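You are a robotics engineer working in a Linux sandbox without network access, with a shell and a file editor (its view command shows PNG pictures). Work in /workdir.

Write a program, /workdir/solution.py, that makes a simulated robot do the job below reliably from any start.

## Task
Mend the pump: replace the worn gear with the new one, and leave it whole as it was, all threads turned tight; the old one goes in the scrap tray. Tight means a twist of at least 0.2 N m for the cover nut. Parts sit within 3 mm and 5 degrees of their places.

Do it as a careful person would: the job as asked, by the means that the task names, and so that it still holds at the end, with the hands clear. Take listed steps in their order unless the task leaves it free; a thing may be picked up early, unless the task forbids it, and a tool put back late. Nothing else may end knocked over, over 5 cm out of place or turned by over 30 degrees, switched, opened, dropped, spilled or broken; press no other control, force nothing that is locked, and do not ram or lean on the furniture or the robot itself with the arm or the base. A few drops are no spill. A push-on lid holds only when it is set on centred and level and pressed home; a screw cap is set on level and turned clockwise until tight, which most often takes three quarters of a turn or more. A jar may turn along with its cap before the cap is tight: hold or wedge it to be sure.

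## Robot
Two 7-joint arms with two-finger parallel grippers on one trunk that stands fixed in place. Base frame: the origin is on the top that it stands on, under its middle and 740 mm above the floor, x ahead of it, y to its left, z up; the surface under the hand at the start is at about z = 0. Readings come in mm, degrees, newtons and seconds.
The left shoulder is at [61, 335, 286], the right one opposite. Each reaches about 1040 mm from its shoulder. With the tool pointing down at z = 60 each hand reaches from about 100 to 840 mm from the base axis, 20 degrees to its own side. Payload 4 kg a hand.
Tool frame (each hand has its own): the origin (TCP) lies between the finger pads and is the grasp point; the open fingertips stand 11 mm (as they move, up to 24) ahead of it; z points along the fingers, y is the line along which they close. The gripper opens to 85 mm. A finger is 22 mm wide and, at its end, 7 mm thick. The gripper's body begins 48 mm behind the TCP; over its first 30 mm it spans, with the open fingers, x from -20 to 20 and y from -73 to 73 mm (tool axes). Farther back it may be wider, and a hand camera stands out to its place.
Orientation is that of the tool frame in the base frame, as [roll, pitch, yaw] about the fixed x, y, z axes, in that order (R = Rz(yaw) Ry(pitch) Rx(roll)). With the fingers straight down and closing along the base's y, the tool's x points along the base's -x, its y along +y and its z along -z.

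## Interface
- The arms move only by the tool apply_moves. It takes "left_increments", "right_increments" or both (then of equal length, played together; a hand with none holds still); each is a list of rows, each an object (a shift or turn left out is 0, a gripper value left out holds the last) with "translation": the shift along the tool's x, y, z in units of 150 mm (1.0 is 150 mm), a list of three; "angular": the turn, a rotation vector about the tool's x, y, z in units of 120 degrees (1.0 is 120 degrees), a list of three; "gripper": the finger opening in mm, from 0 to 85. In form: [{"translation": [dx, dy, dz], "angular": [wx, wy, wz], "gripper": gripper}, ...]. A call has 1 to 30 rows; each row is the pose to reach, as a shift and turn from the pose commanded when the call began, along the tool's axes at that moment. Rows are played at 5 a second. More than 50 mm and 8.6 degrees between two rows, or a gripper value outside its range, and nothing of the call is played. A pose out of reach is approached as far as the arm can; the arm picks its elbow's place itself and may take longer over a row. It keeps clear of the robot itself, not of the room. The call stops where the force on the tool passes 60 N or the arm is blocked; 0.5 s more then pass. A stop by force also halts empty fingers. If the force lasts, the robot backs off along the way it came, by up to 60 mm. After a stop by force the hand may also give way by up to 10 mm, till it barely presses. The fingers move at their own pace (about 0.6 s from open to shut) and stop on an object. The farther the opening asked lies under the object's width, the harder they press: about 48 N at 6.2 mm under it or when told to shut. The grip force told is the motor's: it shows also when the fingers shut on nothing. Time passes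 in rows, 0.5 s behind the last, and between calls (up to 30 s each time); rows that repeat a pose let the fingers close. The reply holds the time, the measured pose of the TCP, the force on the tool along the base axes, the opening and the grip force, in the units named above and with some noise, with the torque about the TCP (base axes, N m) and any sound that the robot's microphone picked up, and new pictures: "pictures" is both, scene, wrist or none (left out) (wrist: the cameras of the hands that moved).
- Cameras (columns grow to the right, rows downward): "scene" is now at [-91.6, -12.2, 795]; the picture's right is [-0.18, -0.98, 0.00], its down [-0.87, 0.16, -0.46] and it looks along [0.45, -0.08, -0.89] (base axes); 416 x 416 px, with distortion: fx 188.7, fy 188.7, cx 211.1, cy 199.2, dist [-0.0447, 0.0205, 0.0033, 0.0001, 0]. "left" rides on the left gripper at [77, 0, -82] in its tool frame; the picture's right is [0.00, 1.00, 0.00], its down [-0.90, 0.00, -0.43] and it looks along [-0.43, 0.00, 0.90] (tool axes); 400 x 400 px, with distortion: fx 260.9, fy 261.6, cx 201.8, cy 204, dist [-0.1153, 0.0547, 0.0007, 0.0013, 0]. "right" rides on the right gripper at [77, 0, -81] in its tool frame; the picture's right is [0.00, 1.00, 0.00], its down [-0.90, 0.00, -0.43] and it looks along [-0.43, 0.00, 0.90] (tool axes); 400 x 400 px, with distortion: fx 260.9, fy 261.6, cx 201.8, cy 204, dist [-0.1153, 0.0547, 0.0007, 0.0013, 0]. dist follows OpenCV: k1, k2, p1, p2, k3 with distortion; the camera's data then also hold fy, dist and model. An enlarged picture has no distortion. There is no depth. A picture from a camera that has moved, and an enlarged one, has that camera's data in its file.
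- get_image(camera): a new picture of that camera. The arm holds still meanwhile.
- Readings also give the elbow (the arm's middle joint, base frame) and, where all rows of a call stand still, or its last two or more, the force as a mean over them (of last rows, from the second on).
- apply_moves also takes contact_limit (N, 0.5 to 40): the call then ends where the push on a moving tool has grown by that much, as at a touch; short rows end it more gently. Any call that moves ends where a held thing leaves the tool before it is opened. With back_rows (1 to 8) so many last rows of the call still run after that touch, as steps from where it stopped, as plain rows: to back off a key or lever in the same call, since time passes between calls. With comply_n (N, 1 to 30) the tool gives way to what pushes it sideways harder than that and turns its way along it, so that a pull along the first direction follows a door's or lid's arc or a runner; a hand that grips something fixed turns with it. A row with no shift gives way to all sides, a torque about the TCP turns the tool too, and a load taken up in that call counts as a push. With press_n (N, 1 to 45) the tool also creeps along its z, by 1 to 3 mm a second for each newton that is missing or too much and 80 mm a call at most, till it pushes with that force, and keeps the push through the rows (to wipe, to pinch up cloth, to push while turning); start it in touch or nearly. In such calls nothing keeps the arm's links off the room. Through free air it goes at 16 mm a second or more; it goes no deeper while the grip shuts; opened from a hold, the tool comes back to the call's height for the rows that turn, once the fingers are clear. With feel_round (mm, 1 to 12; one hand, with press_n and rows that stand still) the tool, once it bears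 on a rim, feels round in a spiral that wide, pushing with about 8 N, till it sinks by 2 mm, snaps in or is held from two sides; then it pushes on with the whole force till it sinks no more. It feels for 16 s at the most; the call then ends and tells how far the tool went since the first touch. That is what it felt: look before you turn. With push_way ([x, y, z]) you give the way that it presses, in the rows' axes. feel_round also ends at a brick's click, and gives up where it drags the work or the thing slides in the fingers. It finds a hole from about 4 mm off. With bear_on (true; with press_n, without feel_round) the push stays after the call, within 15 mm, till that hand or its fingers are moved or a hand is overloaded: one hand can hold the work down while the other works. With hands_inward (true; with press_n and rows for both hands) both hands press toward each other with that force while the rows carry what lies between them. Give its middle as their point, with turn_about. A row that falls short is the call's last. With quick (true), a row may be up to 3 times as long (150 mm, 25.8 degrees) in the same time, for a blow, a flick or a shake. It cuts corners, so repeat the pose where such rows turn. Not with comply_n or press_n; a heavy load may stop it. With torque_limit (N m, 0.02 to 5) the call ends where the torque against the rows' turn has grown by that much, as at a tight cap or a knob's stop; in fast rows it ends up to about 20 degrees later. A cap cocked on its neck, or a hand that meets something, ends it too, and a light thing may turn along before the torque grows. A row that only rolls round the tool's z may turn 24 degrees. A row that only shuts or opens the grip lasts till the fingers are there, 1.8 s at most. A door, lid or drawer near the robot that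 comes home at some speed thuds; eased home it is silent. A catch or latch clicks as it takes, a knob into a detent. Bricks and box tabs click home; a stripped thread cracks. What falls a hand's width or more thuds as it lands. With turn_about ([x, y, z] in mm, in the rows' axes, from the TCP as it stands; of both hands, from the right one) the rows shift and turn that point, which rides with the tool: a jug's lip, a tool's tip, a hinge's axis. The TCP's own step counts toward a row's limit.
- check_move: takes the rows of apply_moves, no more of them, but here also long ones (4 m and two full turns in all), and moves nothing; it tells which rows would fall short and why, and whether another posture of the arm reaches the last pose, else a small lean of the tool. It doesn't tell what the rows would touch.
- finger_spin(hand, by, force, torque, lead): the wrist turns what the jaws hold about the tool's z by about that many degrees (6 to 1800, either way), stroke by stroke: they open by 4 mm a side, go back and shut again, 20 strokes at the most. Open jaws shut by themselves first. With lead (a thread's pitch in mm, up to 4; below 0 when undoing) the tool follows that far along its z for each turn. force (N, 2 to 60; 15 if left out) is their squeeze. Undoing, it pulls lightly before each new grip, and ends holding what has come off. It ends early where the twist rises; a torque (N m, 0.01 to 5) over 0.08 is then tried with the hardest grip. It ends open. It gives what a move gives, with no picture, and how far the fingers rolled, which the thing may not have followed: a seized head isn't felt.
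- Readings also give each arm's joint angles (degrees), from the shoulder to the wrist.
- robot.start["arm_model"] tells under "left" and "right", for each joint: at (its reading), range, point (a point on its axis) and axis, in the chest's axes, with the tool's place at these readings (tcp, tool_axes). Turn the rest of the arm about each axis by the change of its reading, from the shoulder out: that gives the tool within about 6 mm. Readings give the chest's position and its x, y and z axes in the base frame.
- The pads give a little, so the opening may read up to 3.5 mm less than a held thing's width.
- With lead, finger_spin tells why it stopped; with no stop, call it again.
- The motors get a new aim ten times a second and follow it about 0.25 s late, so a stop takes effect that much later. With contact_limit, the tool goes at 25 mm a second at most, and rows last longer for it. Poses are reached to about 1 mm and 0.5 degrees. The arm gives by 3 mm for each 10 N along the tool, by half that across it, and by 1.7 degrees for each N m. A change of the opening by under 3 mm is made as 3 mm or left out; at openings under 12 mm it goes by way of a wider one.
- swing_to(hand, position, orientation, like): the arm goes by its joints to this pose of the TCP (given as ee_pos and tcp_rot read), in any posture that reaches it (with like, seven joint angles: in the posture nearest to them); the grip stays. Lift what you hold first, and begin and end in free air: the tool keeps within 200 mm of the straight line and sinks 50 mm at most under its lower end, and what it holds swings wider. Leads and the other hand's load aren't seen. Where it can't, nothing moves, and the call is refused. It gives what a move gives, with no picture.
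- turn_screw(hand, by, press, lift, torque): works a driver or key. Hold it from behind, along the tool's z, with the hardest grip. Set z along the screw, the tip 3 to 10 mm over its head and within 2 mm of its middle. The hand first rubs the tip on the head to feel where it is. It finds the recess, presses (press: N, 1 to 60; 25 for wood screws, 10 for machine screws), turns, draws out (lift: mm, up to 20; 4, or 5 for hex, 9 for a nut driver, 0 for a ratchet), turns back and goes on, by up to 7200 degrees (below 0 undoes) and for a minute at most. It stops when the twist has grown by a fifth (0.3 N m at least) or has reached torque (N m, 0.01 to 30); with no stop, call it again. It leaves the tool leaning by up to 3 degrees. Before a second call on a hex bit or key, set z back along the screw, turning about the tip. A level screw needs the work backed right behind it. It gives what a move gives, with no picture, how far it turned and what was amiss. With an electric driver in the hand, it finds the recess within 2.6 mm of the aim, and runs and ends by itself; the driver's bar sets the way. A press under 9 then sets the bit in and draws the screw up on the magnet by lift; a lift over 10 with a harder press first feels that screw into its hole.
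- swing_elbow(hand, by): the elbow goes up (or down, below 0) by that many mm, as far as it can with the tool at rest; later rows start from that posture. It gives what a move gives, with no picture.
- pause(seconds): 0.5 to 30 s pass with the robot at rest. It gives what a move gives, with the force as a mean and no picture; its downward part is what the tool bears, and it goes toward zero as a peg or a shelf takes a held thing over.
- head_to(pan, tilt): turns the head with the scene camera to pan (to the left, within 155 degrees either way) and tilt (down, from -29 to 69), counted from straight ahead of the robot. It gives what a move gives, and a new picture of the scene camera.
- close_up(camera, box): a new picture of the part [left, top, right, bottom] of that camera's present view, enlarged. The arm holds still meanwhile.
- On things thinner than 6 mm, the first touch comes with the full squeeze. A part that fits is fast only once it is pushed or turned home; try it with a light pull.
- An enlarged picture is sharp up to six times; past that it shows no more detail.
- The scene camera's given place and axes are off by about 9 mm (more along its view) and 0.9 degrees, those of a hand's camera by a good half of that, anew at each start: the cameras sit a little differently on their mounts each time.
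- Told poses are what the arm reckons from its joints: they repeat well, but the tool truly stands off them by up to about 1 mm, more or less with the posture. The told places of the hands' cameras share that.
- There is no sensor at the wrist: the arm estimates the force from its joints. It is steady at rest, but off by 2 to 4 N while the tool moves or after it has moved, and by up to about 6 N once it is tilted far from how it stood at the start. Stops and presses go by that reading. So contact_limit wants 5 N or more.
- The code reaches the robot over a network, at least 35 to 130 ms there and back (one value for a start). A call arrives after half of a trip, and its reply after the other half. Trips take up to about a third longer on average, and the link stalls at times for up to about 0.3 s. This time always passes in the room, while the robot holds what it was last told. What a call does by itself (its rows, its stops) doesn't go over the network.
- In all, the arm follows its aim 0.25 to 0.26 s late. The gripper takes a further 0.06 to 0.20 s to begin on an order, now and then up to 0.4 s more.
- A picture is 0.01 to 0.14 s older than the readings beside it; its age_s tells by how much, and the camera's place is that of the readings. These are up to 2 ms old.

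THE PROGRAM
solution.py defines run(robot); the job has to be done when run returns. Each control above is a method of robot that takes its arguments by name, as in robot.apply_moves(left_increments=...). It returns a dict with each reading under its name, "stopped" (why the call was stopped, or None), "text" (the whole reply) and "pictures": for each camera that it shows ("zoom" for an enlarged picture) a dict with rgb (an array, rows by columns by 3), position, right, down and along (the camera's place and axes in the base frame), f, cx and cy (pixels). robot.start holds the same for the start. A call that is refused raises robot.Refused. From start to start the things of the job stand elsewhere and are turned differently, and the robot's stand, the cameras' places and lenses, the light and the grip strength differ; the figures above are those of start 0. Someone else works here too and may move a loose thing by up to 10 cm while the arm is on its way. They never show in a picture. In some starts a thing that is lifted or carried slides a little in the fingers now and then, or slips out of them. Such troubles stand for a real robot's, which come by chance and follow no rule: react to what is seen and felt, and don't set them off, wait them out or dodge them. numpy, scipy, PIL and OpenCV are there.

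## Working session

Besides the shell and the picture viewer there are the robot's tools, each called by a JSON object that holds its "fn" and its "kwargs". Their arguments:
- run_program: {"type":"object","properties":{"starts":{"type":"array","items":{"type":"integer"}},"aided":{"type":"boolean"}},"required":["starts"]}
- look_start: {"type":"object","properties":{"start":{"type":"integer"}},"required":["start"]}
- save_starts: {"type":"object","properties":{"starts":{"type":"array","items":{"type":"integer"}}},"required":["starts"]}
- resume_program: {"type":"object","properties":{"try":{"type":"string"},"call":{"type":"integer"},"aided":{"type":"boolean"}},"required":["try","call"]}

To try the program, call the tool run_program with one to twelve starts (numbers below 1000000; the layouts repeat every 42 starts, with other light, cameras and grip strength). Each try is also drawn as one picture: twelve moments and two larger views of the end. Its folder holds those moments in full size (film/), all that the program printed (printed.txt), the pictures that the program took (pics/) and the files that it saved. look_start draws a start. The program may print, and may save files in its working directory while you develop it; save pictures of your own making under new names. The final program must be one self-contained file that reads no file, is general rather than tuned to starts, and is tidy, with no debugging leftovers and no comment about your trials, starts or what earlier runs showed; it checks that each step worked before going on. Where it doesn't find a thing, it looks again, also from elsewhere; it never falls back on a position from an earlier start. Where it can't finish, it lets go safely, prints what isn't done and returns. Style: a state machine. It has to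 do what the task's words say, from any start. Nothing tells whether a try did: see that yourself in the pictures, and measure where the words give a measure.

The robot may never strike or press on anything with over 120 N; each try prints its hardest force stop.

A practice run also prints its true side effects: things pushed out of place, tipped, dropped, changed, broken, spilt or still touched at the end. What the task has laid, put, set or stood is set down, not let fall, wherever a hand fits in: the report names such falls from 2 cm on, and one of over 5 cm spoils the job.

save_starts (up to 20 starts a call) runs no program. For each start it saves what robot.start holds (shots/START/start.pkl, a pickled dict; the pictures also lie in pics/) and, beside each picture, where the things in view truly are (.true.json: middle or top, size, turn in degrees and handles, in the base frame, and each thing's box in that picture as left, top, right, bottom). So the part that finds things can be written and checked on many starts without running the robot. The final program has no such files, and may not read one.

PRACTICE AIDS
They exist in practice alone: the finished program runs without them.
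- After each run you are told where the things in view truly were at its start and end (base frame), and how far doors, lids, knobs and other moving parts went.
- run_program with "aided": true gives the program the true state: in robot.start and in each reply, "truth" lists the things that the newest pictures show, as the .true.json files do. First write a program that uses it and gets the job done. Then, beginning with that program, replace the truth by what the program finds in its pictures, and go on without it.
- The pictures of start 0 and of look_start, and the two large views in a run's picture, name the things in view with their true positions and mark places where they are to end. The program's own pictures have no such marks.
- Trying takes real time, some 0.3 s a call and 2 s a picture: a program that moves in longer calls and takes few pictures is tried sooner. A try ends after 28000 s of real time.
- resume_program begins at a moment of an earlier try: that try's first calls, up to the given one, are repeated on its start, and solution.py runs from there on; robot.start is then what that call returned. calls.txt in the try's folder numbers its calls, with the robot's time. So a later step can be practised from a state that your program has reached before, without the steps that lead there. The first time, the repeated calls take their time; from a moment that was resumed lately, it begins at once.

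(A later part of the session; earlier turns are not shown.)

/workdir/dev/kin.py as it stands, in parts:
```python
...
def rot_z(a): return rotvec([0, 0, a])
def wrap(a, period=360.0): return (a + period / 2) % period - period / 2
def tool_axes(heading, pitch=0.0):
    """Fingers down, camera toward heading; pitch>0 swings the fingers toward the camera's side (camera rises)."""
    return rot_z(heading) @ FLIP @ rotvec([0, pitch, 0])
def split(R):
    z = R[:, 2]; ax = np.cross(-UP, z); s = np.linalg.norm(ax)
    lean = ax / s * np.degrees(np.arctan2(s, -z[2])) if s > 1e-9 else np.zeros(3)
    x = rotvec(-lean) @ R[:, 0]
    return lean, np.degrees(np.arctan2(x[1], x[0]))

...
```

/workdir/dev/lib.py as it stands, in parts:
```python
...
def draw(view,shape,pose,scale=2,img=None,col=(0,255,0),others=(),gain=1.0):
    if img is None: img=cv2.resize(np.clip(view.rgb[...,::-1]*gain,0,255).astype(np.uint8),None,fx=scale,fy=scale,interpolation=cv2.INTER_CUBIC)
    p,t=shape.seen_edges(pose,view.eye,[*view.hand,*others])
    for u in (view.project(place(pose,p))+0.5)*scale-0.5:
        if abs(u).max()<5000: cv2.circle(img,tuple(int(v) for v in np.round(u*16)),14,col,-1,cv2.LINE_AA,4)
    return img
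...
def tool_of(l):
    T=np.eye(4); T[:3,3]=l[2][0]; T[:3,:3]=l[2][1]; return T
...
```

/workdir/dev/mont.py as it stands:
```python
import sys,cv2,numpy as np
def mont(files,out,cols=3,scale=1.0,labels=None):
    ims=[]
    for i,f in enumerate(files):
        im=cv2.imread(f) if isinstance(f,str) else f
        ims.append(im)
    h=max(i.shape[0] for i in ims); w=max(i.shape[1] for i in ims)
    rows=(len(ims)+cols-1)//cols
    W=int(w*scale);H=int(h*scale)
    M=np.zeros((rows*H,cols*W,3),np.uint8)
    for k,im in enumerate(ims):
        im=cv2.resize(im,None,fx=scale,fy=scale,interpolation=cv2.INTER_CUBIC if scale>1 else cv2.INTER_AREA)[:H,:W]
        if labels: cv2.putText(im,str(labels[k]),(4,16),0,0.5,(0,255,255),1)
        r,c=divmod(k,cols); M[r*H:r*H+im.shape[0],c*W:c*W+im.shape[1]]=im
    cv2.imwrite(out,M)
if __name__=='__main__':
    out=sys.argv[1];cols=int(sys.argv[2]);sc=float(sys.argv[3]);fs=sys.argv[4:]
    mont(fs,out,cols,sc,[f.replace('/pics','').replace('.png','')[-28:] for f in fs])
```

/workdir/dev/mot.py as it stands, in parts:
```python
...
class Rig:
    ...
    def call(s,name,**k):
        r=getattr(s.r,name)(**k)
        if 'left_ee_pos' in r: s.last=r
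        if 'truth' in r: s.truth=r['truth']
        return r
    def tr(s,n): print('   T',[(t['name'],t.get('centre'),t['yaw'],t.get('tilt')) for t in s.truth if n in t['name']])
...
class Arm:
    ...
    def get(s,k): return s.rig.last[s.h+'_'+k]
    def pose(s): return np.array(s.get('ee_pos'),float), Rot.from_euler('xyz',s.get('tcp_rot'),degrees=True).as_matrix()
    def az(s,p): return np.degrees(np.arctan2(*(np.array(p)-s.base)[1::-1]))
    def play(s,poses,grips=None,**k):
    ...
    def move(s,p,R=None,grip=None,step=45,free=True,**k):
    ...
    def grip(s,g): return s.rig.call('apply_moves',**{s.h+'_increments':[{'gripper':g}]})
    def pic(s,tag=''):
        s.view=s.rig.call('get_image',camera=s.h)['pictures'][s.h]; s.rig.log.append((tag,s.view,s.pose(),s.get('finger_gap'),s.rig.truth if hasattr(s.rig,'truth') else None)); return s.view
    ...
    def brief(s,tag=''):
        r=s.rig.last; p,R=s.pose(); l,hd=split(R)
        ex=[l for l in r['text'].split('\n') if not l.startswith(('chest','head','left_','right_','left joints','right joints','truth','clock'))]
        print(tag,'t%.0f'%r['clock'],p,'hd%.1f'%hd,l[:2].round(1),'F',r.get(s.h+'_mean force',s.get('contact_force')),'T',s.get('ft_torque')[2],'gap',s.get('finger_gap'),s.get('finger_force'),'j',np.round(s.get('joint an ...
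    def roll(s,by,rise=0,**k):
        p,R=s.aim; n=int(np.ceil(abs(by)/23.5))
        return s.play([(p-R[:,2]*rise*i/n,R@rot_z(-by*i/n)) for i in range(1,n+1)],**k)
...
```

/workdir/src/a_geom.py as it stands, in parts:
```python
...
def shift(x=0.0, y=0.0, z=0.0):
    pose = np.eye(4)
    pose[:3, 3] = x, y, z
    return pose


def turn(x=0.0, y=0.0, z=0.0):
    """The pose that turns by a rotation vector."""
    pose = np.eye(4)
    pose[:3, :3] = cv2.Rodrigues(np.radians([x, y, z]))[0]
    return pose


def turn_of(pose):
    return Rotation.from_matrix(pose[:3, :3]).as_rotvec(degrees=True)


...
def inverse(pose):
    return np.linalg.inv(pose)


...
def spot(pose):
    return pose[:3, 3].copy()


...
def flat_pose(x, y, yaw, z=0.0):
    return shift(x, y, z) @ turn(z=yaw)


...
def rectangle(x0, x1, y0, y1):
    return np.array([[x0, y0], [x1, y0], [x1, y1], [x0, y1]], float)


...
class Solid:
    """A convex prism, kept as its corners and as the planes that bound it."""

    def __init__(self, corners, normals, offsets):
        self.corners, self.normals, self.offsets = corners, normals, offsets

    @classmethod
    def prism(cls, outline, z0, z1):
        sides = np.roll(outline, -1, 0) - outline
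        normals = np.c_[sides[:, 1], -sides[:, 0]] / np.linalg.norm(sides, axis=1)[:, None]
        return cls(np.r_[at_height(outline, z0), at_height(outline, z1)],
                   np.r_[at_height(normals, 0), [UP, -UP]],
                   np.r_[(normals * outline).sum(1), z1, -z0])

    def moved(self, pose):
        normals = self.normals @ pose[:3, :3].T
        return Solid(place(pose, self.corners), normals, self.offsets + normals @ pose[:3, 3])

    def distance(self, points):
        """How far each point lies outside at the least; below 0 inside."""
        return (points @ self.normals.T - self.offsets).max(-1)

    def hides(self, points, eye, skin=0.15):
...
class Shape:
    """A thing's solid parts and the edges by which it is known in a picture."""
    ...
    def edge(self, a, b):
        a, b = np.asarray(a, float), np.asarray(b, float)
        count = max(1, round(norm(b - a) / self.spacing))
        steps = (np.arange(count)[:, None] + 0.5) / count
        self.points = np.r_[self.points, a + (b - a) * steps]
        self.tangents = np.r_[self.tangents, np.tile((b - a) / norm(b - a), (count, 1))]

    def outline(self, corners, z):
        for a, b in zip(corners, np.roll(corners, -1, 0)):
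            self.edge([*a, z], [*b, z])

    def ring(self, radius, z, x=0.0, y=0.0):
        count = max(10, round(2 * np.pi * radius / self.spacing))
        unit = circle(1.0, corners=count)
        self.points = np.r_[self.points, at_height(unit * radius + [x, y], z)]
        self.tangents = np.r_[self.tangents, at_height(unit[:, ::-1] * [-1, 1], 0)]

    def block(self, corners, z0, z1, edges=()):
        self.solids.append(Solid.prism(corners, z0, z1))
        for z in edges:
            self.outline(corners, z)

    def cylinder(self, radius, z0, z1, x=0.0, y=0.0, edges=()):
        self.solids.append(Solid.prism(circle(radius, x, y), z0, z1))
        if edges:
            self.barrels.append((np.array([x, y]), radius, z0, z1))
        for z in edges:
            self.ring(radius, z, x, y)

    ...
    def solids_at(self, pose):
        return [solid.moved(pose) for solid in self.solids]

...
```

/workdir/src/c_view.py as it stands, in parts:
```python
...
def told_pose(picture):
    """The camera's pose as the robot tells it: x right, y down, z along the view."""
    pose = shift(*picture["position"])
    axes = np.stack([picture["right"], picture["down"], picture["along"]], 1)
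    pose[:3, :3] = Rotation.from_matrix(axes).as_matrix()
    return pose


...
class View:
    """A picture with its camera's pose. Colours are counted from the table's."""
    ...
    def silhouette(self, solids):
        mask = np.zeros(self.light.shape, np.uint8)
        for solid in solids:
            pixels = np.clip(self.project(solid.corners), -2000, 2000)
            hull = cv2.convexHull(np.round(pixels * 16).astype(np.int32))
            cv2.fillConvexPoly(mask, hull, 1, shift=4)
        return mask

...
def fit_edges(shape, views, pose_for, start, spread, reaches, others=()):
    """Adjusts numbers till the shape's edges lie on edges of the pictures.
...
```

View /workdir/dev/m.png

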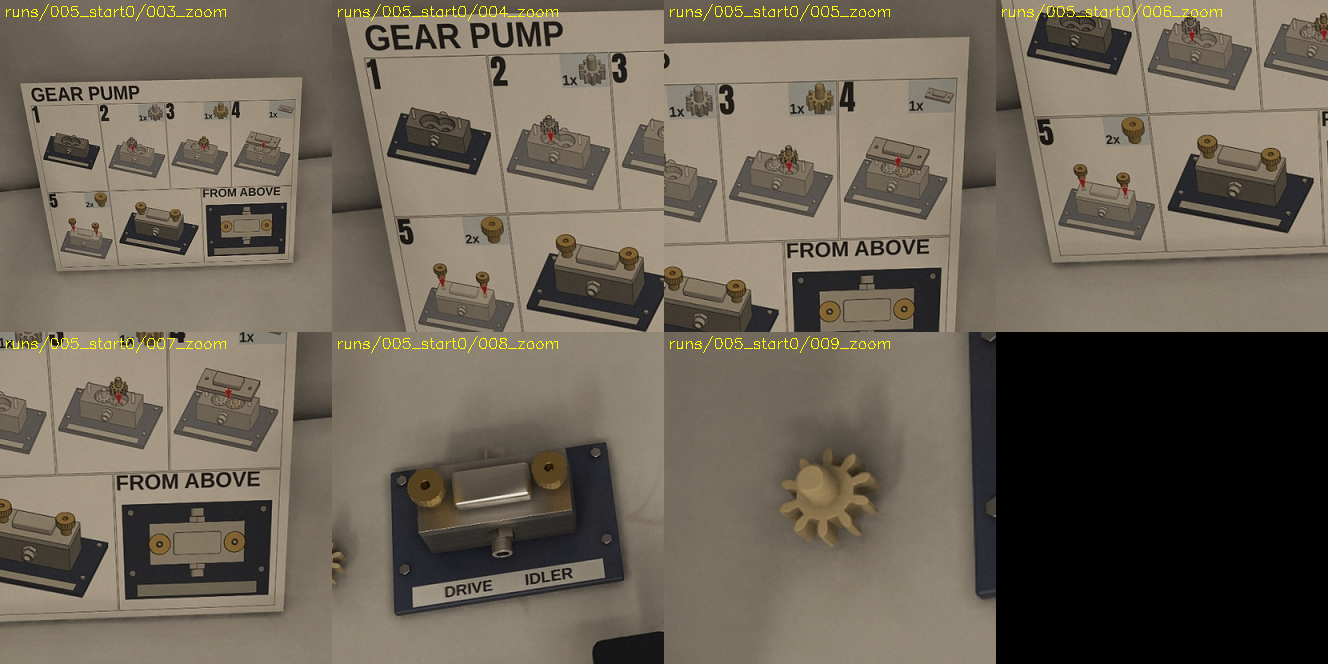

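```bash
cd /workdir && cat > dev/t2.py <<'E'
exec(open('dev/lib.py').read())
for r in ['012_start0','013_start0','012_start10']:
    L=pickle.load(open(f'runs/{r}/log.pkl','rb'))
    for l in L:
        if 'dist' in l[1]:
            m=inverse(tool_of(l))@told_pose(l[1]); print(r[-6:],l[0][:9].ljust(9),spot(m),turn_of(m),l[1]['age_s'],l[1]['rgb'].shape)
d=pickle.load(open('shots/0/start.pkl','rb')); print(d.keys()); print(d['arm_model']['left']['range']); 
for s in (0,1,2,3,4,5):
    d=pickle.load(open(f'shots/{s}/start.pkl','rb'))
    for h in('left','right'):
        T=shift(*d[h+'_ee_pos']); T[:3,:3]=Rotation.from_euler('xyz',d[h+'_tcp_rot'],degrees=True).as_matrix()
        m=inverse(T)@told_pose(d['pictures'][h]); print(s,h,spot(m),turn_of(m),d['pictures'][h]['f'],d[h+'_elbow'],d['pictures']['scene']['f'])
E
python3 dev/t2.py; head -c 1500 runs/013_start0/calls.txt; ls runs/013_start0 runs/013_start0/pics | head -20; cat runs/013_start0/pics/$(ls runs/013_start0/pics | grep right.json | sed -n 3p)
```

```text
start0 pump      [ 75.7   -0.14 -80.8 ] [-20.01 -19.82  88.27] 0.034 (400, 400, 3)
start0 held nut  [ 76.34   0.28 -80.97] [-20.04 -19.91  88.21] 0.018 (400, 400, 3)
start0 held nut  [ 76.22  -0.1  -80.97] [-20.   -19.85  88.33] 0.044 (400, 400, 3)
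start0 cover     [ 76.1    0.03 -80.5 ] [-19.99 -19.86  88.31] 0.033 (400, 400, 3)
start0 held cove [ 76.4    0.09 -80.7 ] [-19.98 -19.84  88.26] 0.029 (400, 400, 3)
start0 held cove [ 76.14   0.12 -80.97] [-20.02 -19.92  88.3 ] 0.021 (400, 400, 3)
start0 open      [ 75.87  -0.24 -80.94] [-19.96 -19.98  88.27] 0.026 (400, 400, 3)
start0 open2     [ 76.68   0.08 -81.  ] [-19.96 -19.8   88.32] 0.018 (400, 400, 3)
start0 cal       [ 75.81   0.28 -80.99] [-19.95 -19.98  88.29] 0.024 (400, 400, 3)
start0 cal       [ 76.96   0.9  -80.93] [-19.97 -19.97  88.26] 0.028 (400, 400, 3)
start0 cal       [ 77.    -0.62 -80.9 ] [-20.06 -19.94  88.32] 0.033 (400, 400, 3)
start0 cal       [ 77.14  -0.1  -80.65] [-19.94 -20.03  88.17] 0.027 (400, 400, 3)
start0 worn held [ 76.38   0.02 -80.8 ] [-19.98 -19.86  88.31] 0.02 (400, 400, 3)
start0 worn held [ 76.2    0.11 -80.8 ] [-19.95 -19.9   88.31] 0.046 (400, 400, 3)
start0 side      [ 77.01   0.43 -81.85] [-19.95 -20.06  88.29] 0.027 (400, 400, 3)
start0 tray      [ 76.97   0.51 -80.69] [-19.92 -19.88  88.21] 0.045 (400, 400, 3)
start0 gear      [ 76.12   0.1  -81.07] [-19.93 -19.89  88.31] 0.046 (400, 400, 3)
start0 new held  [ 76.24  -0.03 -80.87] [-20.   -19.91  88.26] 0.019 (400, 400, 3)
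start0 new over  [ 76.43   0.11 -80.73] [-19.94 -19.89  88.3 ] 0.045 (400, 400, 3)
start0 new in    [ 76.21   0.19 -81.  ] [-19.99 -19.86  88.23] 0.04 (400, 400, 3)
start0 cover tab [ 76.16  -0.05 -81.03] [-20.   -19.81  88.3 ] 0.035 (400, 400, 3)
start0 cover ove [ 76.04  -0.01 -80.87] [-20.05 -19.87  88.25] 0.035 (400, 400, 3)
start0 nut table [ 76.08  -0.01 -80.6 ] [-20.05 -19.83  88.29] 0.018 (400, 400, 3)
start0 nut over  [ 76.48  -0.01 -81.03] [-20.   -19.86  88.25] 0.029 (400, 400, 3)
tart10 pump      [ 76.71  -0.29 -81.97] [-19.97 -19.9   88.37] 0.026 (400, 400, 3)
tart10 held nut  [ 76.77  -0.59 -81.57] [-19.95 -19.94  88.32] 0.049 (400, 400, 3)
tart10 held nut  [ 76.8   -0.47 -81.7 ] [-19.95 -19.91  88.34] 0.031 (400, 400, 3)
tart10 cover     [ 76.5   -0.48 -82.  ] [-19.93 -19.95  88.34] 0.047 (400, 400, 3)
tart10 held cove [ 76.83  -0.49 -81.94] [-19.96 -19.9   88.38] 0.029 (400, 400, 3)
tart10 held cove [ 76.9  -0.6 -81.8] [-19.93 -19.88  88.32] 0.039 (400, 400, 3)
tart10 open      [ 77.02  -0.14 -81.81] [-19.93 -19.91  88.41] 0.044 (400, 400, 3)
tart10 open2     [ 76.65  -0.7  -82.03] [-19.98 -19.92  88.36] 0.031 (400, 400, 3)
dict_keys(['stopped', 'text', 'clock', 'left_ee_pos', 'left_tcp_rot', 'left_contact_force', 'left_ft_torque', 'left_finger_gap', 'left_finger_force', 'left_joint angles', 'left_elbow', 'right_ee_pos', 'right_tcp_rot', 'right_contact_force', 'right_ft_torque', 'right_finger_gap', 'right_finger_force', 'right_joint angles', 'right_elbow', 'chest position', 'chest axes', 'head pan, tilt', 'pictures', 'arm_model'])
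[[-175.0, 175.0], [-126.0, 126.0], [-175.0, 175.0], [2.0, 145.0], [-175.0, 175.0], [-117.0, 117.0], [-175.0, 175.0]]
0 left [ 77.1   0.  -81.9] [-20.06 -19.9   88.32] 260.9 [162.9, 310.0, 692.9] 188.7
0 right [ 76.94  -0.7  -80.97] [-20.12 -19.95  88.31] 260.9 [149.1, -257.8, 691.0] 188.7
1 left [ 76.8  -0.5 -81.9] [-19.93 -20.06  88.39] 260.9 [215.9, 265.0, 671.1] 196.0
1 right [ 76.6    0.67 -80.9 ] [-20.   -20.05  88.35] 260.9 [245.0, -463.9, 638.9] 196.0
2 left [ 76.6   0.1 -81.6] [-20.01 -19.99  88.4 ] 260.9 [269.0, 281.0, 648.1] 220.8
2 right [ 77.    0.4 -80.6] [-20.06 -19.95  88.37] 260.9 [155.9, -237.1, 685.1] 220.8
3 left [ 76.86  -0.4  -82.13] [-19.86 -19.99  88.35] 260.9 [154.0, 470.9, 670.9] 175.2
3 right [ 76.2    0.23 -80.5 ] [-19.86 -20.04  88.35] 260.9 [237.1, -278.9, 664.0] 175.2
4 left [ 76.5   0.4 -81.9] [-20.02 -19.96  88.31] 260.9 [223.0, 316.9, 674.0] 194.7
4 right [ 77.26   0.51 -80.93] [-20.01 -19.94  88.24] 260.9 [173.9, -359.0, 690.2] 194.7
5 left [ 77.1   -0.33 -81.8 ] [-20.02 -19.99  88.35] 260.9 [232.1, 329.0, 669.8] 210.8
5 right [ 76.6   -0.73 -81.  ] [-20.05 -20.    88.32] 260.9 [237.0, -518.1, 618.9] 210.8
1 1.3 s apply_moves
2 2.4 s apply_moves
3 3.4 s apply_moves
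4 6.3 s apply_moves
5 7.9 s apply_moves
6 8.0 s get_image
7 8.0 s close_up
8 9.0 s apply_moves
9 14.0 s apply_moves
10 14.9 s apply_moves
11 15.7 s apply_moves
12 16.4 s apply_moves
13 17.2 s apply_moves
14 18.2 s apply_moves
15 22.8 s apply_moves
16 23.8 s apply_moves
17 28.3 s apply_moves
18 29.2 s apply_moves
19 33.7 s apply_moves
20 34.7 s apply_moves
21 39.3 s apply_moves
22 40.4 s apply_moves
23 44.9 s apply_moves
24 46.7 s apply_moves
25 51.4 s apply_moves
26 52.8 s apply_moves
27 57.3 s apply_moves
28 58.4 s apply_moves
29 62.9 s apply_moves
30 64.1 s apply_moves
31 68.6 s apply_moves
32 70.2 s apply_moves
33 74.7 s apply_moves
34 75.8 s apply_moves
35 80.3 s apply_moves
36 81.1 s apply_moves
37 81.8 s apply_moves
38 83.8 s apply_moves
39 88.4 s apply_moves
40 89.6 s apply_moves
41 94.0 s apply_moves
42 94.8 s apply_moves
43 95.5 s apply_moves
44 96.7 s apply_moves
45 101.2 s apply_moves
46 102.4 s apply_moves
47 107.0 s apply_moves
48 107.7 s apply_moves
49 108.5 s apply_moves
50 112.3 s apply_moves
51 112.3 s get_image
52 112.4 s close_up
53 113.6 s apply_moves
54 114.5 s apply_moves
55 115.8 s apply_moves
56 116.8 s apply_moves
57 118.0 s apply_moves
58 119.5 s apply_moves
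59 124.4 s apply_moves
60 125.4 s apply_moves
61 126.2 s apply_moves
62 127.1 s apply_moves
63 127.8 s apply_moves
64 128.8 s apply_moves
65 133.9 s apply_moves
66 135.0 s apply_moves
67 139.7 s apply_moves
68 140.8 s apply_moves
69 145.runs/013_start0:
calls.txt
film
film.png
log.pkl
pics
printed.txt
solution.py

runs/013_start0/pics:
160_zoom.json
160_zoom.png
163_right.json
163_right.png
164_zoom.json
164_zoom.png
166_right.json
166_right.png
167_zoom.json
167_zoom.png
{"position": [114.4, 88.8, 246.8], "right": [-0.0031, 1.0, 0.0028], "down": [0.9025, 0.0015, 0.4305], "along": [0.4305, 0.0038, -0.9025], "f": 260.9, "cx": 201.8, "cy": 204.0, "fy": 261.6, "dist": [-0.1153, 0.0547, 0.0007, 0.0013, 0], "model": "radial", "age_s": 0.033}
```

```bash
cd /workdir && cat > dev/x_nut.py <<'E'
def find(b,n): return [t for t in b.truth if t['name']==n and 'centre' in t]
def run(robot):
    b=Rig(robot); b.call('pause',seconds=0.5)
    a=Arm(b,'right'); b.truth=robot.start['truth']
    n=sorted(find(b,'cover nut'),key=lambda t:t['centre'][1])[-1]['centre']; s=np.array(n[:2]); az=a.az([*s,0])
    variant=0 if abs(s[0]-213)<5 else 1
    a.move([*a.pose()[0][:2],380]); a.move([*s,300],tool_axes(az-100)); a.move([*s,130],grip=42); a.move([*s,99])
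    a.grip(0); a.brief('gripped')
    a.roll(200,0.55); a.brief('undone 200')
    if variant==0:
        r=b.call('finger_spin',hand='right',by=720,force=25,torque=0.45,lead=1.0); a.brief('spin'); print(repr(r['stopped']),[k for k in r if not k.startswith(('left','right','chest','head'))])
        a.aim=a.pose(); a.move([*s,99],tool_axes(az+60)); a.grip(0); b.call('pause',seconds=1); a.brief('held'); print({k:v for k,v in b.last.items() if 'mean' in k})
        for i in range(6):
            p,R=a.aim; a.play([(p,R@rot_z(1))]+[(p,R@rot_z(1))]*3); a.brief('step%d'%i)
        a.grip(42); a.brief('open')
    else:
        r=a.roll(-230,-0.6,torque_limit=0.4); a.brief('fast'); print(repr(r['stopped']))
        b.call('pause',seconds=1); a.brief('rest')
        a.grip(42); a.brief('open'); a.move([*s,99],tool_axes(az+60)); a.grip(0); a.brief('held')
        for i in range(8):
            p,R=a.aim; a.play([(p,R@rot_z(5))]*3); a.brief('step%d'%i)
        a.grip(42)
    a.move([*s,160]); a.pic(); b.tr('nut')
E
cat dev/kin.py dev/mot.py dev/x_nut.py > solution.py
```

```text
(no output)
```

{"fn": "run_program", "kwargs": {"starts": [0,1], "aided": true}}

```text
start 0: the program ran to its end; ended at 59 s after 20 calls; force stops 0; side effects: none; picture: runs/014_start0/film.png
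truly, at the start (base frame, mm): new gear middle [189.0, 233.0, 22.0], turned 177.0 degrees; pump cover middle [213.0, 90.0, 62.0], turned -90.0 degrees; cover nut middle [213.0, 136.0, 73.0], turned -90.0 degrees; cover nut middle [213.0, 44.0, 73.0], turned -90.0 degrees; scrap tray top [203.0, -250.0, 4.0], turned -90.0 degrees; leaflet middle [600.0, -36.0, 133.0], turned -96.0 degrees; gear holder middle [178.0, 420.0, 9.0], turned -90.0 degrees; scrap tray middle [203.0, -250.0, 15.0], turned -90.0 degrees
truly, at the end (base frame, mm): new gear middle [189.0, 233.0, 22.0], turned 177.0 degrees; pump cover middle [213.0, 90.0, 62.0], turned -90.0 degrees; cover nut middle [213.0, 136.0, 73.0], turned -120.0 degrees; cover nut middle [213.0, 44.0, 73.0], turned -90.0 degrees; scrap tray top [203.0, -250.0, 4.0], turned -90.0 degrees; gear holder middle [178.0, 420.0, 9.0], turned -90.0 degrees; long roller middle [-27.0, -170.0, 23.0], turned -98.0 degrees; scrap tray middle [203.0, -250.0, 15.0], turned -90.0 degrees; leaflet middle [600.0, -36.0, 133.0], turned -96.0 degrees
gripped t11 [213.  135.8  99.4] hd-28.0 [0.  0.2] F [-0.52, -1.06, 0.49] T 0.03 gap 25.4 47.6 j [ 87  39  24  95 -20  50 -83]
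undone 200 t15 [212.1 135.8 100. ] hd171.9 [ 0.2 -0.2] F [-3.2, -1.5, 1.2] T 0.11 gap 25.0 47.5 j [ 37  57 -66  93  56  68  56]
spin t42 [212.8 135.9  99.5] hd-6.6 [-0.   0.5] F [-0.91, -1.08, 1.69] T 0.17 gap 37.8 0.2 j [ 61  39 -17  94  13  49 -89] fingers rolled: 214.0 strokes: 4 stopped: the twist at the wrist rose to the torque asked for
'the twist at the wrist rose to the torque asked for' ['stopped', 'text', 'clock', 'fingers rolled', 'strokes', 'truth', 'pictures']
held t48 [212.8 135.7  99.3] hd131.4 [0. 0.] F [-0.87, -0.75, 0.78] T -0.23 gap 25.4 48.2 j [ 42  49 -52  93  44  60  24]
{'left_mean force': [-0.06, 0.21, -0.22], 'right_mean force': [-0.87, -0.75, 0.78]}
step0 t50 [212.8 135.7  99.3] hd130.7 [0. 0.] F [-0.01, -0.19, 1.14] T 0.08 gap 25.4 47.6 j [ 42  49 -52  93  43  60  23]
step1 t51 [212.8 135.7  99.3] hd130.0 [-0.1  0.1] F [0.15, 0.21, 0.83] T 0.04 gap 25.4 47.0 j [ 42  49 -51  93  43  60  23]
step2 t52 [212.8 135.7  99.2] hd129.0 [-0.1  0.1] F [-0.14, -0.23, 1.37] T 0.29 gap 25.0 47.4 j [ 42  49 -51  93  43  59  22]
step3 t54 [212.8 135.8  99.2] hd128.3 [-0.1  0.2] F [-0.1, 0.0, 2.17] T 0.22 gap 25.0 48.0 j [ 42  49 -51  93  43  59  22]
step4 t55 [212.8 135.8  99.2] hd127.5 [-0.1  0.2] F [0.08, -0.42, 2.09] T 0.18 gap 25.0 47.9 j [ 43  49 -51  93  43  59  21]
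step5 t56 [212.8 135.8  99.2] hd126.4 [-0.   0.2] F [-0.33, -0.3, 1.56] T 0.47 gap 25.4 47.9 j [ 43  49 -50  93  42  59  20]
open t58 [212.8 135.8  99.2] hd125.9 [-0.   0.2] F [-0.3, -0.38, 1.06] T 0.01 gap 42.1 0.1 j [ 43  49 -50  93  42  59  20]
   T [('cover nut', [213.0, 136.0, 73.0], -120.0, 0), ('cover nut', [213.0, 44.0, 73.0], -90.0, 0)]

start 1: the program ran to its end; ended at 41 s after 24 calls; force stops 0; side effects: none; picture: runs/014_start1/film.png
truly, at the start (base frame, mm): new gear middle [207.0, -137.0, 16.0], turned 61.0 degrees; pump cover middle [510.0, -87.0, 62.0], turned 0.0 degrees; cover nut middle [464.0, -87.0, 73.0], turned 0.0 degrees; cover nut middle [556.0, -87.0, 73.0], turned 0.0 degrees; scrap tray top [850.0, -97.0, 4.0], turned 0.0 degrees; gear holder middle [247.0, -208.0, 9.0], turned -34.0 degrees; leaflet middle [532.0, 300.0, 133.0], turned -3.0 degrees; long roller middle [770.0, -327.0, 23.0], turned -8.0 degrees
truly, at the end (base frame, mm): new gear middle [207.0, -137.0, 16.0], turned 61.0 degrees; pump cover middle [510.0, -87.0, 62.0], turned 0.0 degrees; cover nut middle [464.0, -87.0, 73.0], turned 0.0 degrees; cover nut middle [556.0, -87.0, 73.0], turned -33.0 degrees; scrap tray top [850.0, -97.0, 4.0], turned 0.0 degrees; scrap tray middle [850.0, -97.0, 15.0], turned 0.0 degrees; long roller middle [770.0, -327.0, 23.0], turned -8.0 degrees; gear holder middle [247.0, -208.0, 9.0], turned -34.0 degrees; leaflet middle [532.0, 300.0, 133.0], turned -3.0 degrees
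gripped t13 [555.8 -86.8  98.5] hd-73.9 [-0.1  0.3] F [1.37, -3.53, 0.94] T -0.04 gap 26.1 36.4 j [  22   45   -7   80    6   56 -104]
undone 200 t16 [556.1 -87.4  99.1] hd126.3 [-0.2 -0.2] F [-0.5, -1.3, -0.4] T 0.02 gap 24.9 37.0 j [ -3  62 -65  79  56  74  62]
!! t20 [556.1 -86.3  98.6] hd-99.6 [ 0.2 -0. ] F [1.1, -0.6, -1.5] T -0.35 gap 24.9 36.3 j [ 55  55  59  82 -49  70 -91] stopped in row 10 (right hand): the torque grew by the amount asked; the commanded pose is now the measured one
fast t20 [556.1 -86.3  98.6] hd-99.6 [ 0.2 -0. ] F [1.1, -0.6, -1.5] T -0.35 gap 24.9 36.3 j [ 55  55  59  82 -49  70 -91] stopped in row 10 (right hand): the torque grew by the amount asked; the commanded pose is now the measured one
'stopped in row 10 (right hand): the torque grew by the amount asked; the commanded pose is now the measured one'
rest t22 [556.1 -86.3  98.6] hd-99.0 [0.3 0.1] F [1.57, 0.65, -1.12] T -0.04 gap 24.9 36.6 j [ 55  55  58  82 -48  70 -90]
open t23 [556.  -86.8  98.6] hd-99.0 [0.3 0.1] F [1.55, -0.52, -0.84] T -0.05 gap 42.3 0.2 j [ 55  55  58  82 -48  70 -90]
held t30 [556.1 -86.9  99.7] hd86.1 [0.  0.1] F [0.99, -2.57, 0.02] T -0.03 gap 25.5 36.8 j [ 34  45  15  81 -13  56  70]
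step0 t31 [556.1 -87.2  99.7] hd81.4 [0.  0.1] F [1.69, -2.72, -1.68] T 0.17 gap 25.2 37.0 j [ 35  45  16  81 -14  57  66]
step1 t32 [556.2 -86.5  99.7] hd77.1 [0.  0.1] F [1.4, -2.01, -0.87] T 0.19 gap 25.2 36.9 j [ 36  45  17  81 -14  57  62]
step2 t33 [556.  -87.5  99.6] hd71.9 [0.1 0.1] F [0.44, -2.82, -0.49] T 0.51 gap 26.1 36.4 j [ 36  45  18  81 -16  57  58]
step3 t34 [556.2 -87.   99.6] hd66.7 [0.2 0. ] F [2.1, -2.51, -1.01] T 0.14 gap 26.4 37.0 j [ 37  45  19  81 -17  57  53]
step4 t36 [556.2 -87.   99.5] hd61.6 [0.3 0.1] F [0.18, -2.95, -2.33] T 0.19 gap 26.7 36.6 j [ 37  45  20  81 -18  57  49]
step5 t37 [556.3 -87.   99.5] hd56.7 [0.1 0.2] F [0.46, -2.48, -1.07] T -0.02 gap 26.7 36.3 j [ 38  45  22  81 -18  58  44]
step6 t38 [556.3 -87.1  99.5] hd51.3 [0.1 0.2] F [0.74, -2.75, -0.26] T -0.06 gap 26.7 36.2 j [ 39  46  23  81 -19  58  40]
step7 t39 [556.4 -87.   99.4] hd46.1 [0.2 0.1] F [0.3, -2.05, -1.17] T -0.17 gap 26.4 36.8 j [ 39  46  24  81 -20  58  36]
   T [('cover nut', [464.0, -87.0, 73.0], 0.0, 0), ('cover nut', [556.0, -87.0, 73.0], -33.0, 0)]
```

```bash
cd /workdir && cat > dev/x_nut.py <<'E'
def find(b,n): return [t for t in b.truth if t['name']==n and 'centre' in t]
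def run(robot):
    b=Rig(robot); b.call('pause',seconds=0.5)
    a=Arm(b,'right'); b.truth=robot.start['truth']
    n=sorted(find(b,'cover nut'),key=lambda t:t['centre'][1])[-1]; s=np.array(n['centre'][:2]); az=a.az([*s,0])
    hd=n['yaw']+45*round((az+30-n['yaw'])/45)
    deep=abs(s[1]+87)>1 and n['centre'][1]<100
    a.move([*a.pose()[0][:2],380]); a.move([*s,300],tool_axes(hd)); a.move([*s,130],grip=42); a.pic(); a.move([*s,99])
    def nut(): return min(find(b,'cover nut'),key=lambda t:np.hypot(*(np.array(t['centre'][:2])-s)))
    def rd(tag,k=8):
        T=[]
        for _ in range(k): b.call('pause',seconds=0.5); T.append(a.get('ft_torque')[2])
        print(tag,'hand %.1f'%wrap(split(a.pose()[1])[1]-hd),'nut',wrap(nut()['yaw']-n['yaw']),'T %.2f sd %.2f'%(np.mean(T),np.std(T)),'gap',a.get('finger_gap'),a.get('finger_force'))
    rd('open'); a.grip(0); rd('grip')
    for i in range(12):
        p,R=a.aim; a.play([(p,R@rot_z(2)),(p,R@rot_z(4))]); rd('cw')
    a.grip(42); rd('open')
    for tq in (0.45,0.8):
        r=b.call('finger_spin',hand='right',by=180,force=25,torque=tq,lead=1.0); print(tq,r['stopped'],r['fingers rolled'],r['strokes']); rd('spun',2)
    a.aim=a.pose(); h2=nut()['yaw']+45*round((az-nut()['yaw'])/45); a.move([*s,99],tool_axes(h2)); a.grip(0); rd('regrip')
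    for i in range(6):
        p,R=a.aim; a.play([(p,R@rot_z(-3)),(p,R@rot_z(-6))]); rd('ccw',6)
    a.grip(42); a.move([*s,160])
E
cat dev/kin.py dev/mot.py dev/x_nut.py > solution.py
```

```text
(no output)
```

{"fn": "run_program", "kwargs": {"starts": [0,1], "aided": true}}

```text
start 0: the program ran to its end; ended at 243 s after 200 calls; force stops 0; side effects: none; picture: runs/015_start0/film.png
truly, at the start (base frame, mm): new gear middle [189.0, 233.0, 22.0], turned 177.0 degrees; pump cover middle [213.0, 90.0, 62.0], turned -90.0 degrees; cover nut middle [213.0, 136.0, 73.0], turned -90.0 degrees; cover nut middle [213.0, 44.0, 73.0], turned -90.0 degrees; scrap tray top [203.0, -250.0, 4.0], turned -90.0 degrees; leaflet middle [600.0, -36.0, 133.0], turned -96.0 degrees; gear holder middle [178.0, 420.0, 9.0], turned -90.0 degrees; scrap tray middle [203.0, -250.0, 15.0], turned -90.0 degrees
truly, at the end (base frame, mm): new gear middle [189.0, 233.0, 22.0], turned 177.0 degrees; pump cover middle [213.0, 90.0, 62.0], turned -90.0 degrees; cover nut middle [213.0, 136.0, 73.0], turned -116.0 degrees; cover nut middle [213.0, 44.0, 73.0], turned -90.0 degrees; scrap tray top [203.0, -250.0, 4.0], turned -90.0 degrees; gear holder middle [178.0, 420.0, 9.0], turned -90.0 degrees; long roller middle [-27.0, -170.0, 23.0], turned -98.0 degrees; scrap tray middle [203.0, -250.0, 15.0], turned -90.0 degrees; leaflet middle [600.0, -36.0, 133.0], turned -96.0 degrees
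open hand -0.1 nut 0.0 T -0.02 sd 0.01 gap 42.5 0.0
grip hand -0.1 nut 0.0 T 0.02 sd 0.00 gap 26.9 48.2
cw hand -4.0 nut -4.0 T 0.10 sd 0.01 gap 26.9 48.2
cw hand -7.9 nut -7.0 T -0.06 sd 0.02 gap 26.9 47.3
cw hand -12.0 nut -11.0 T -0.08 sd 0.07 gap 26.9 47.6
cw hand -16.0 nut -14.0 T 0.10 sd 0.10 gap 26.9 47.9
cw hand -20.0 nut -14.0 T 0.06 sd 0.12 gap 26.9 47.6
cw hand -24.1 nut -13.0 T 0.02 sd 0.11 gap 26.5 47.6
cw hand -28.3 nut -10.0 T -0.06 sd 0.04 gap 25.7 48.1
cw hand -32.0 nut -10.0 T 0.06 sd 0.04 gap 25.0 47.6
cw hand -36.0 nut -13.0 T -0.05 sd 0.09 gap 25.0 48.2
cw hand -39.7 nut -17.0 T 0.26 sd 0.13 gap 25.0 47.9
cw hand -43.8 nut -21.0 T -0.05 sd 0.09 gap 25.0 48.0
cw hand -47.8 nut -24.0 T -0.02 sd 0.12 gap 25.4 47.8
open hand -47.8 nut -24.0 T -0.18 sd 0.01 gap 42.1 0.0
0.45 the twist at the wrist rose to the torque asked for 1.0 2
spun hand -55.3 nut -33.0 T 0.12 sd 0.00 gap 37.8 0.1
0.8 None 180.0 3
spun hand -55.7 nut -38.0 T -0.14 sd 0.01 gap 37.4 0.0
regrip hand -38.1 nut -38.0 T -0.10 sd 0.15 gap 26.9 47.9
ccw hand -32.0 nut -38.0 T 0.09 sd 0.10 gap 26.9 47.5
ccw hand -25.8 nut -38.0 T 0.21 sd 0.12 gap 26.5 48.1
ccw hand -19.4 nut -39.0 T 0.37 sd 0.10 gap 25.4 48.1
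ccw hand -14.2 nut -38.0 T -0.09 sd 0.07 gap 25.4 47.6
ccw hand -8.4 nut -32.0 T -0.22 sd 0.15 gap 25.4 47.7
ccw hand -2.3 nut -26.0 T -0.03 sd 0.10 gap 25.4 47.5

start 1: the program ran to its end; ended at 245 s after 200 calls; force stops 0; side effects: none; picture: runs/015_start1/film.png
truly, at the start (base frame, mm): new gear middle [207.0, -137.0, 16.0], turned 61.0 degrees; pump cover middle [510.0, -87.0, 62.0], turned 0.0 degrees; cover nut middle [464.0, -87.0, 73.0], turned 0.0 degrees; cover nut middle [556.0, -87.0, 73.0], turned 0.0 degrees; scrap tray top [850.0, -97.0, 4.0], turned 0.0 degrees; gear holder middle [247.0, -208.0, 9.0], turned -34.0 degrees; leaflet middle [532.0, 300.0, 133.0], turned -3.0 degrees; long roller middle [770.0, -327.0, 23.0], turned -8.0 degrees
truly, at the end (base frame, mm): new gear middle [207.0, -137.0, 16.0], turned 61.0 degrees; pump cover middle [510.0, -87.0, 62.0], turned 0.0 degrees; cover nut middle [464.0, -87.0, 73.0], turned 0.0 degrees; cover nut middle [556.0, -87.0, 73.0], turned -24.0 degrees; scrap tray top [850.0, -97.0, 4.0], turned 0.0 degrees; scrap tray middle [850.0, -97.0, 15.0], turned 0.0 degrees; long roller middle [770.0, -327.0, 23.0], turned -8.0 degrees; gear holder middle [247.0, -208.0, 9.0], turned -34.0 degrees; leaflet middle [532.0, 300.0, 133.0], turned -3.0 degrees
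open hand -0.1 nut 0.0 T -0.04 sd 0.00 gap 42.3 0.0
grip hand -0.1 nut 0.0 T 0.01 sd 0.00 gap 26.7 36.8
cw hand -3.8 nut -4.0 T -0.03 sd 0.01 gap 26.7 37.0
cw hand -7.7 nut -8.0 T -0.07 sd 0.01 gap 26.7 37.2
cw hand -12.0 nut -12.0 T -0.03 sd 0.07 gap 26.7 36.8
cw hand -15.8 nut -15.0 T 0.03 sd 0.06 gap 26.7 36.6
cw hand -19.9 nut -15.0 T -0.07 sd 0.09 gap 26.7 36.6
cw hand -24.1 nut -15.0 T -0.10 sd 0.09 gap 26.4 36.4
cw hand -28.1 nut -14.0 T -0.06 sd 0.02 gap 26.1 36.7
cw hand -32.3 nut -12.0 T -0.17 sd 0.05 gap 25.2 36.7
cw hand -35.7 nut -14.0 T 0.04 sd 0.10 gap 24.9 37.0
cw hand -39.8 nut -17.0 T 0.04 sd 0.08 gap 24.9 36.7
cw hand -43.8 nut -21.0 T 0.07 sd 0.06 gap 24.9 36.5
cw hand -47.7 nut -24.0 T 0.09 sd 0.04 gap 25.2 36.9
open hand -47.7 nut -24.0 T -0.07 sd 0.00 gap 42.3 0.1
0.45 the twist at the wrist rose to the torque asked for 2.0 2
spun hand -53.0 nut -31.0 T -0.15 sd 0.00 gap 38.3 0.0
0.8 None 180.0 3
spun hand -52.4 nut -36.0 T -0.06 sd 0.00 gap 38.0 0.1
regrip hand -35.8 nut -35.0 T -0.14 sd 0.11 gap 26.7 37.0
ccw hand -29.9 nut -35.0 T -0.03 sd 0.05 gap 26.7 37.8
ccw hand -23.8 nut -35.0 T 0.22 sd 0.11 gap 26.4 36.5
ccw hand -17.5 nut -36.0 T 0.26 sd 0.11 gap 25.5 36.7
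ccw hand -12.2 nut -35.0 T -0.15 sd 0.15 gap 24.9 37.1
ccw hand -6.4 nut -30.0 T -0.28 sd 0.12 gap 25.2 36.7
ccw hand -0.2 nut -24.0 T -0.14 sd 0.06 gap 25.2 37.2
```

```bash
cd /workdir && python3 - <<'E'
import re
p='src/a_geom.py'; s=open(p).read()
s=s.replace('''        self.corners, self.normals, self.offsets = corners, normals, offsets

''','''        self.corners, self.normals, self.offsets = corners, normals, offsets
        self.low, self.high = corners.min(0), corners.max(0)

''')
s=s.replace('''    def distance(self, points):
        """How far each point lies outside at the least; below 0 inside."""
        return (points @ self.normals.T - self.offsets).max(-1)
''','''    def clears(self, other, margin):
        """Whether a face of either solid keeps the other one off by the margin."""
        return ((self.low - other.high).max() > margin or (other.low - self.high).max() > margin
                or (other.corners @ self.normals.T - self.offsets).min(0).max() > margin
                or (self.corners @ other.normals.T - other.offsets).min(0).max() > margin)
''')
s=s.replace('''    def moved(self, pose):
        normals''','''    @classmethod
    def bar(cls, outline, x0, x1):
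        """A prism along x, from its outline in y and z."""
        return cls.prism(np.array(outline, float), x0, x1).moved(turn(z=90) @ turn(x=90))

    def moved(self, pose):
        normals''')
open(p,'w').write(s)
E
cat > src/b_shapes.py <<'E'


# ---------------------------------------------------------------------------
# Shapes. Each stands on z = 0; the pump's x runs through its studs.
# ---------------------------------------------------------------------------

PLATE = rectangle(-89.5, 89.5, -69.7, 49.6)
PLATE_TOP, HOUSING_TOP, STUD_TOP = 8.0, 50.9, 76.0
STUDS, POCKETS = (-46.0, 46.0), (-15.25, 15.25)
GEAR_SEAT, NUT_SEAT, THREAD_START = 25.5, 60.0, 66.0
TOOTH_ANGLE, THREAD_PITCH = 36.0, 1.0
TRAY_FLOOR, TRAY_RIM, TRAY_INSIDE = 4.0, 30.0, (60.0, 50.0)


def pump_shape():
    shape = Shape(4.0)
    shape.block(PLATE, 0, PLATE_TOP, edges=[0, PLATE_TOP])
    shape.outline(rectangle(-75.4, 75.4, -67.4, -51), PLATE_TOP)
    shape.block(rectangle(-58, 58, -26, 26), PLATE_TOP, HOUSING_TOP, edges=[PLATE_TOP, HOUSING_TOP])
    shape.block(rectangle(-11, 11, -48, 48), 18, 42)
    for x in STUDS:
        shape.cylinder(3, HOUSING_TOP, STUD_TOP, x)
    for x in POCKETS:
        shape.edge([x - 3, 19.3, HOUSING_TOP], [x + 3, 19.3, HOUSING_TOP])
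        shape.edge([x - 3, -19.3, HOUSING_TOP], [x + 3, -19.3, HOUSING_TOP])
    return shape


def gear_shape():
    """The gear has a stub below and a long shaft above; one tooth points along x."""
    shape = Shape(1.5)
    shape.cylinder(6, 0, 12, edges=[1])
    shape.cylinder(11.3, 12, 25.4)
    shape.cylinder(6, 25.4, 42, edges=[42])
    shape.ring(5, 43)
    tooth = np.array([[11, -1.6], [15.1, -2.1], [17.9, -0.7], [17.9, 0.7], [15.1, 2.1], [11, 1.6]])
    teeth = [tooth @ turn(z=angle)[:2, :2].T for angle in np.arange(0, 360, TOOTH_ANGLE)]
    for corners in teeth:
        shape.block(corners, 12, 25.4)
        for corner in corners[2:4]:
            shape.edge([*corner, 12], [*corner, 25.4])
    for z in (12, 25.4):
        shape.outline(np.concatenate(teeth), z)
    return shape


def toothless_gear_shape():
    shape = Shape(1.5)
    shape.cylinder(6, 0, 43)
    shape.cylinder(17, 12, 25.4)
    return shape


def nut_shape():
    shape = Shape(1.5)
    shape.cylinder(7.3, 0, 16.5, edges=[0])
    shape.cylinder(13.3, 16.5, 27, edges=[16.5, 27])
    for z in (0, 27):
        shape.ring(3.4, z)
    return shape


def cover_shape():
    shape = Shape(2.5)
    shape.block(rectangle(-58, 58, -26, 26), 0, 9.1, edges=[0, 9.1])
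    shape.block(rectangle(-29, 29, -14, 14), 9.1, 20, edges=[9.1, 20])
    for x in STUDS:
        shape.ring(3.4, 9.1, x)
    return shape


def tray_shape():
    shape = Shape(5.0)
    x, y = TRAY_INSIDE
    outside = rectangle(-x - 5, x + 5, -y - 5, y + 5)
    shape.block(outside, 0, TRAY_FLOOR, edges=[0])
    for wall in (rectangle(-x - 5, -x, -y - 5, y + 5), rectangle(x, x + 5, -y - 5, y + 5),
                 rectangle(-x, x, -y - 5, -y), rectangle(-x, x, y, y + 5)):
        shape.block(wall, TRAY_FLOOR, TRAY_RIM)
    shape.outline(outside, TRAY_RIM)
    return shape


def leaflet_shape():
    """The leaflet stands like a roof, with its printed face toward -y."""
    shape = Shape(16.0)
    half_width, half_depth, height = 210.0, 96.0, 265.0
    shape.solids.append(Solid.bar([[-half_depth, 0], [half_depth, 0], [0, height]], -half_width, half_width))
    for share in (0.0, 0.43, 0.87, 1.0):
        y, z = half_depth * (share - 1), height * share
        shape.edge([-half_width, y, z], [half_width, y, z])
    for x in (-half_width, half_width):
        shape.edge([x, -half_depth, 0], [x, 0, height])
    return shape


PUMP, GEAR, TOOTHLESS_GEAR, NUT = pump_shape(), gear_shape(), toothless_gear_shape(), nut_shape()
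COVER, TRAY, LEAFLET = cover_shape(), tray_shape(), leaflet_shape()

WRIST_BEHIND_TOOL = 309.5


def fingertips(gap):
    """How far ahead of the TCP the fingertips stand."""
    return 24.0 - 13.0 * (gap / 85.0) ** 2


@functools.lru_cache(maxsize=None)
def hand_shape(gap):
    """The hand in the tool's frame, from the fingertips back to the wrist."""
    shape = Shape(1.0)
    inner, tip = gap / 2, fingertips(gap)
    pad = Solid.bar([[inner, tip - 38], [inner + 8, tip - 38], [inner + 8, tip], [inner, tip]], -11, 11)
    back = Solid.bar([[inner + 6, tip - 40], [inner + 27, tip - 40], [inner + 14, tip - 14],
                      [inner + 6, tip - 8]], -9, 9)
    links = Solid.bar([[8, -62], [62, -75], [inner + 32, tip - 40], [inner + 2, tip - 38]], -19, 19)
    shape.solids = [solid.moved(turn(z=angle)) for solid in (pad, back, links) for angle in (0, 180)]
    shape.block(rectangle(-20, 20, -45, 45), -80, -48)
    shape.cylinder(48, -WRIST_BEHIND_TOOL - 50, -80)
    shape.block(rectangle(30, 92, -45, 45), -180, -84)
    return shape
E
sed -i '1s/.*/import functools\nimport itertools/' src/a_geom.py
cat > dev/t3.py <<'E'
exec(open('dev/lib.py').read())
L=pickle.load(open('runs/013_start0/log.pkl','rb')); cam=pickle.load(open('dev/cal0.pkl','rb'))
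out=[]
for i in (0,19,20,27,28,31,23):
    l=L[i]; v=View(l[1],cam,[0,0,0]); T=tool_of(l)
    m=v.silhouette(hand_shape(round(l[3])).solids_at(T)[:6])
    im=np.clip(v.rgb[...,::-1]*1.4,0,255).astype(np.uint8).copy()
    cv2.drawContours(im,cv2.findContours(m,cv2.RETR_LIST,cv2.CHAIN_APPROX_NONE)[0],-1,(0,255,0),1); out.append(im)
j=json.load(open('runs/005_start0/pics/003_zoom.json')); j['rgb']=cv2.imread('runs/005_start0/pics/003_zoom.png')[...,::-1].copy()
v=View(j,np.eye(4),[0,0,0]); 
n,sh=fit_edges(LEAFLET,[v],lambda n,v:flat_pose(*n),[600,-36,-96,0],[20,20,3,10],[25,15,10,5]); print(n,sh)
out.append(draw(v,LEAFLET,flat_pose(*n),1,gain=1.4))
mont(out,'dev/m.png',4,1)
E
python3 dev/t3.py
```

```text
[601.3  -28.55 -95.68   0.55] 0.48632383346557617
```

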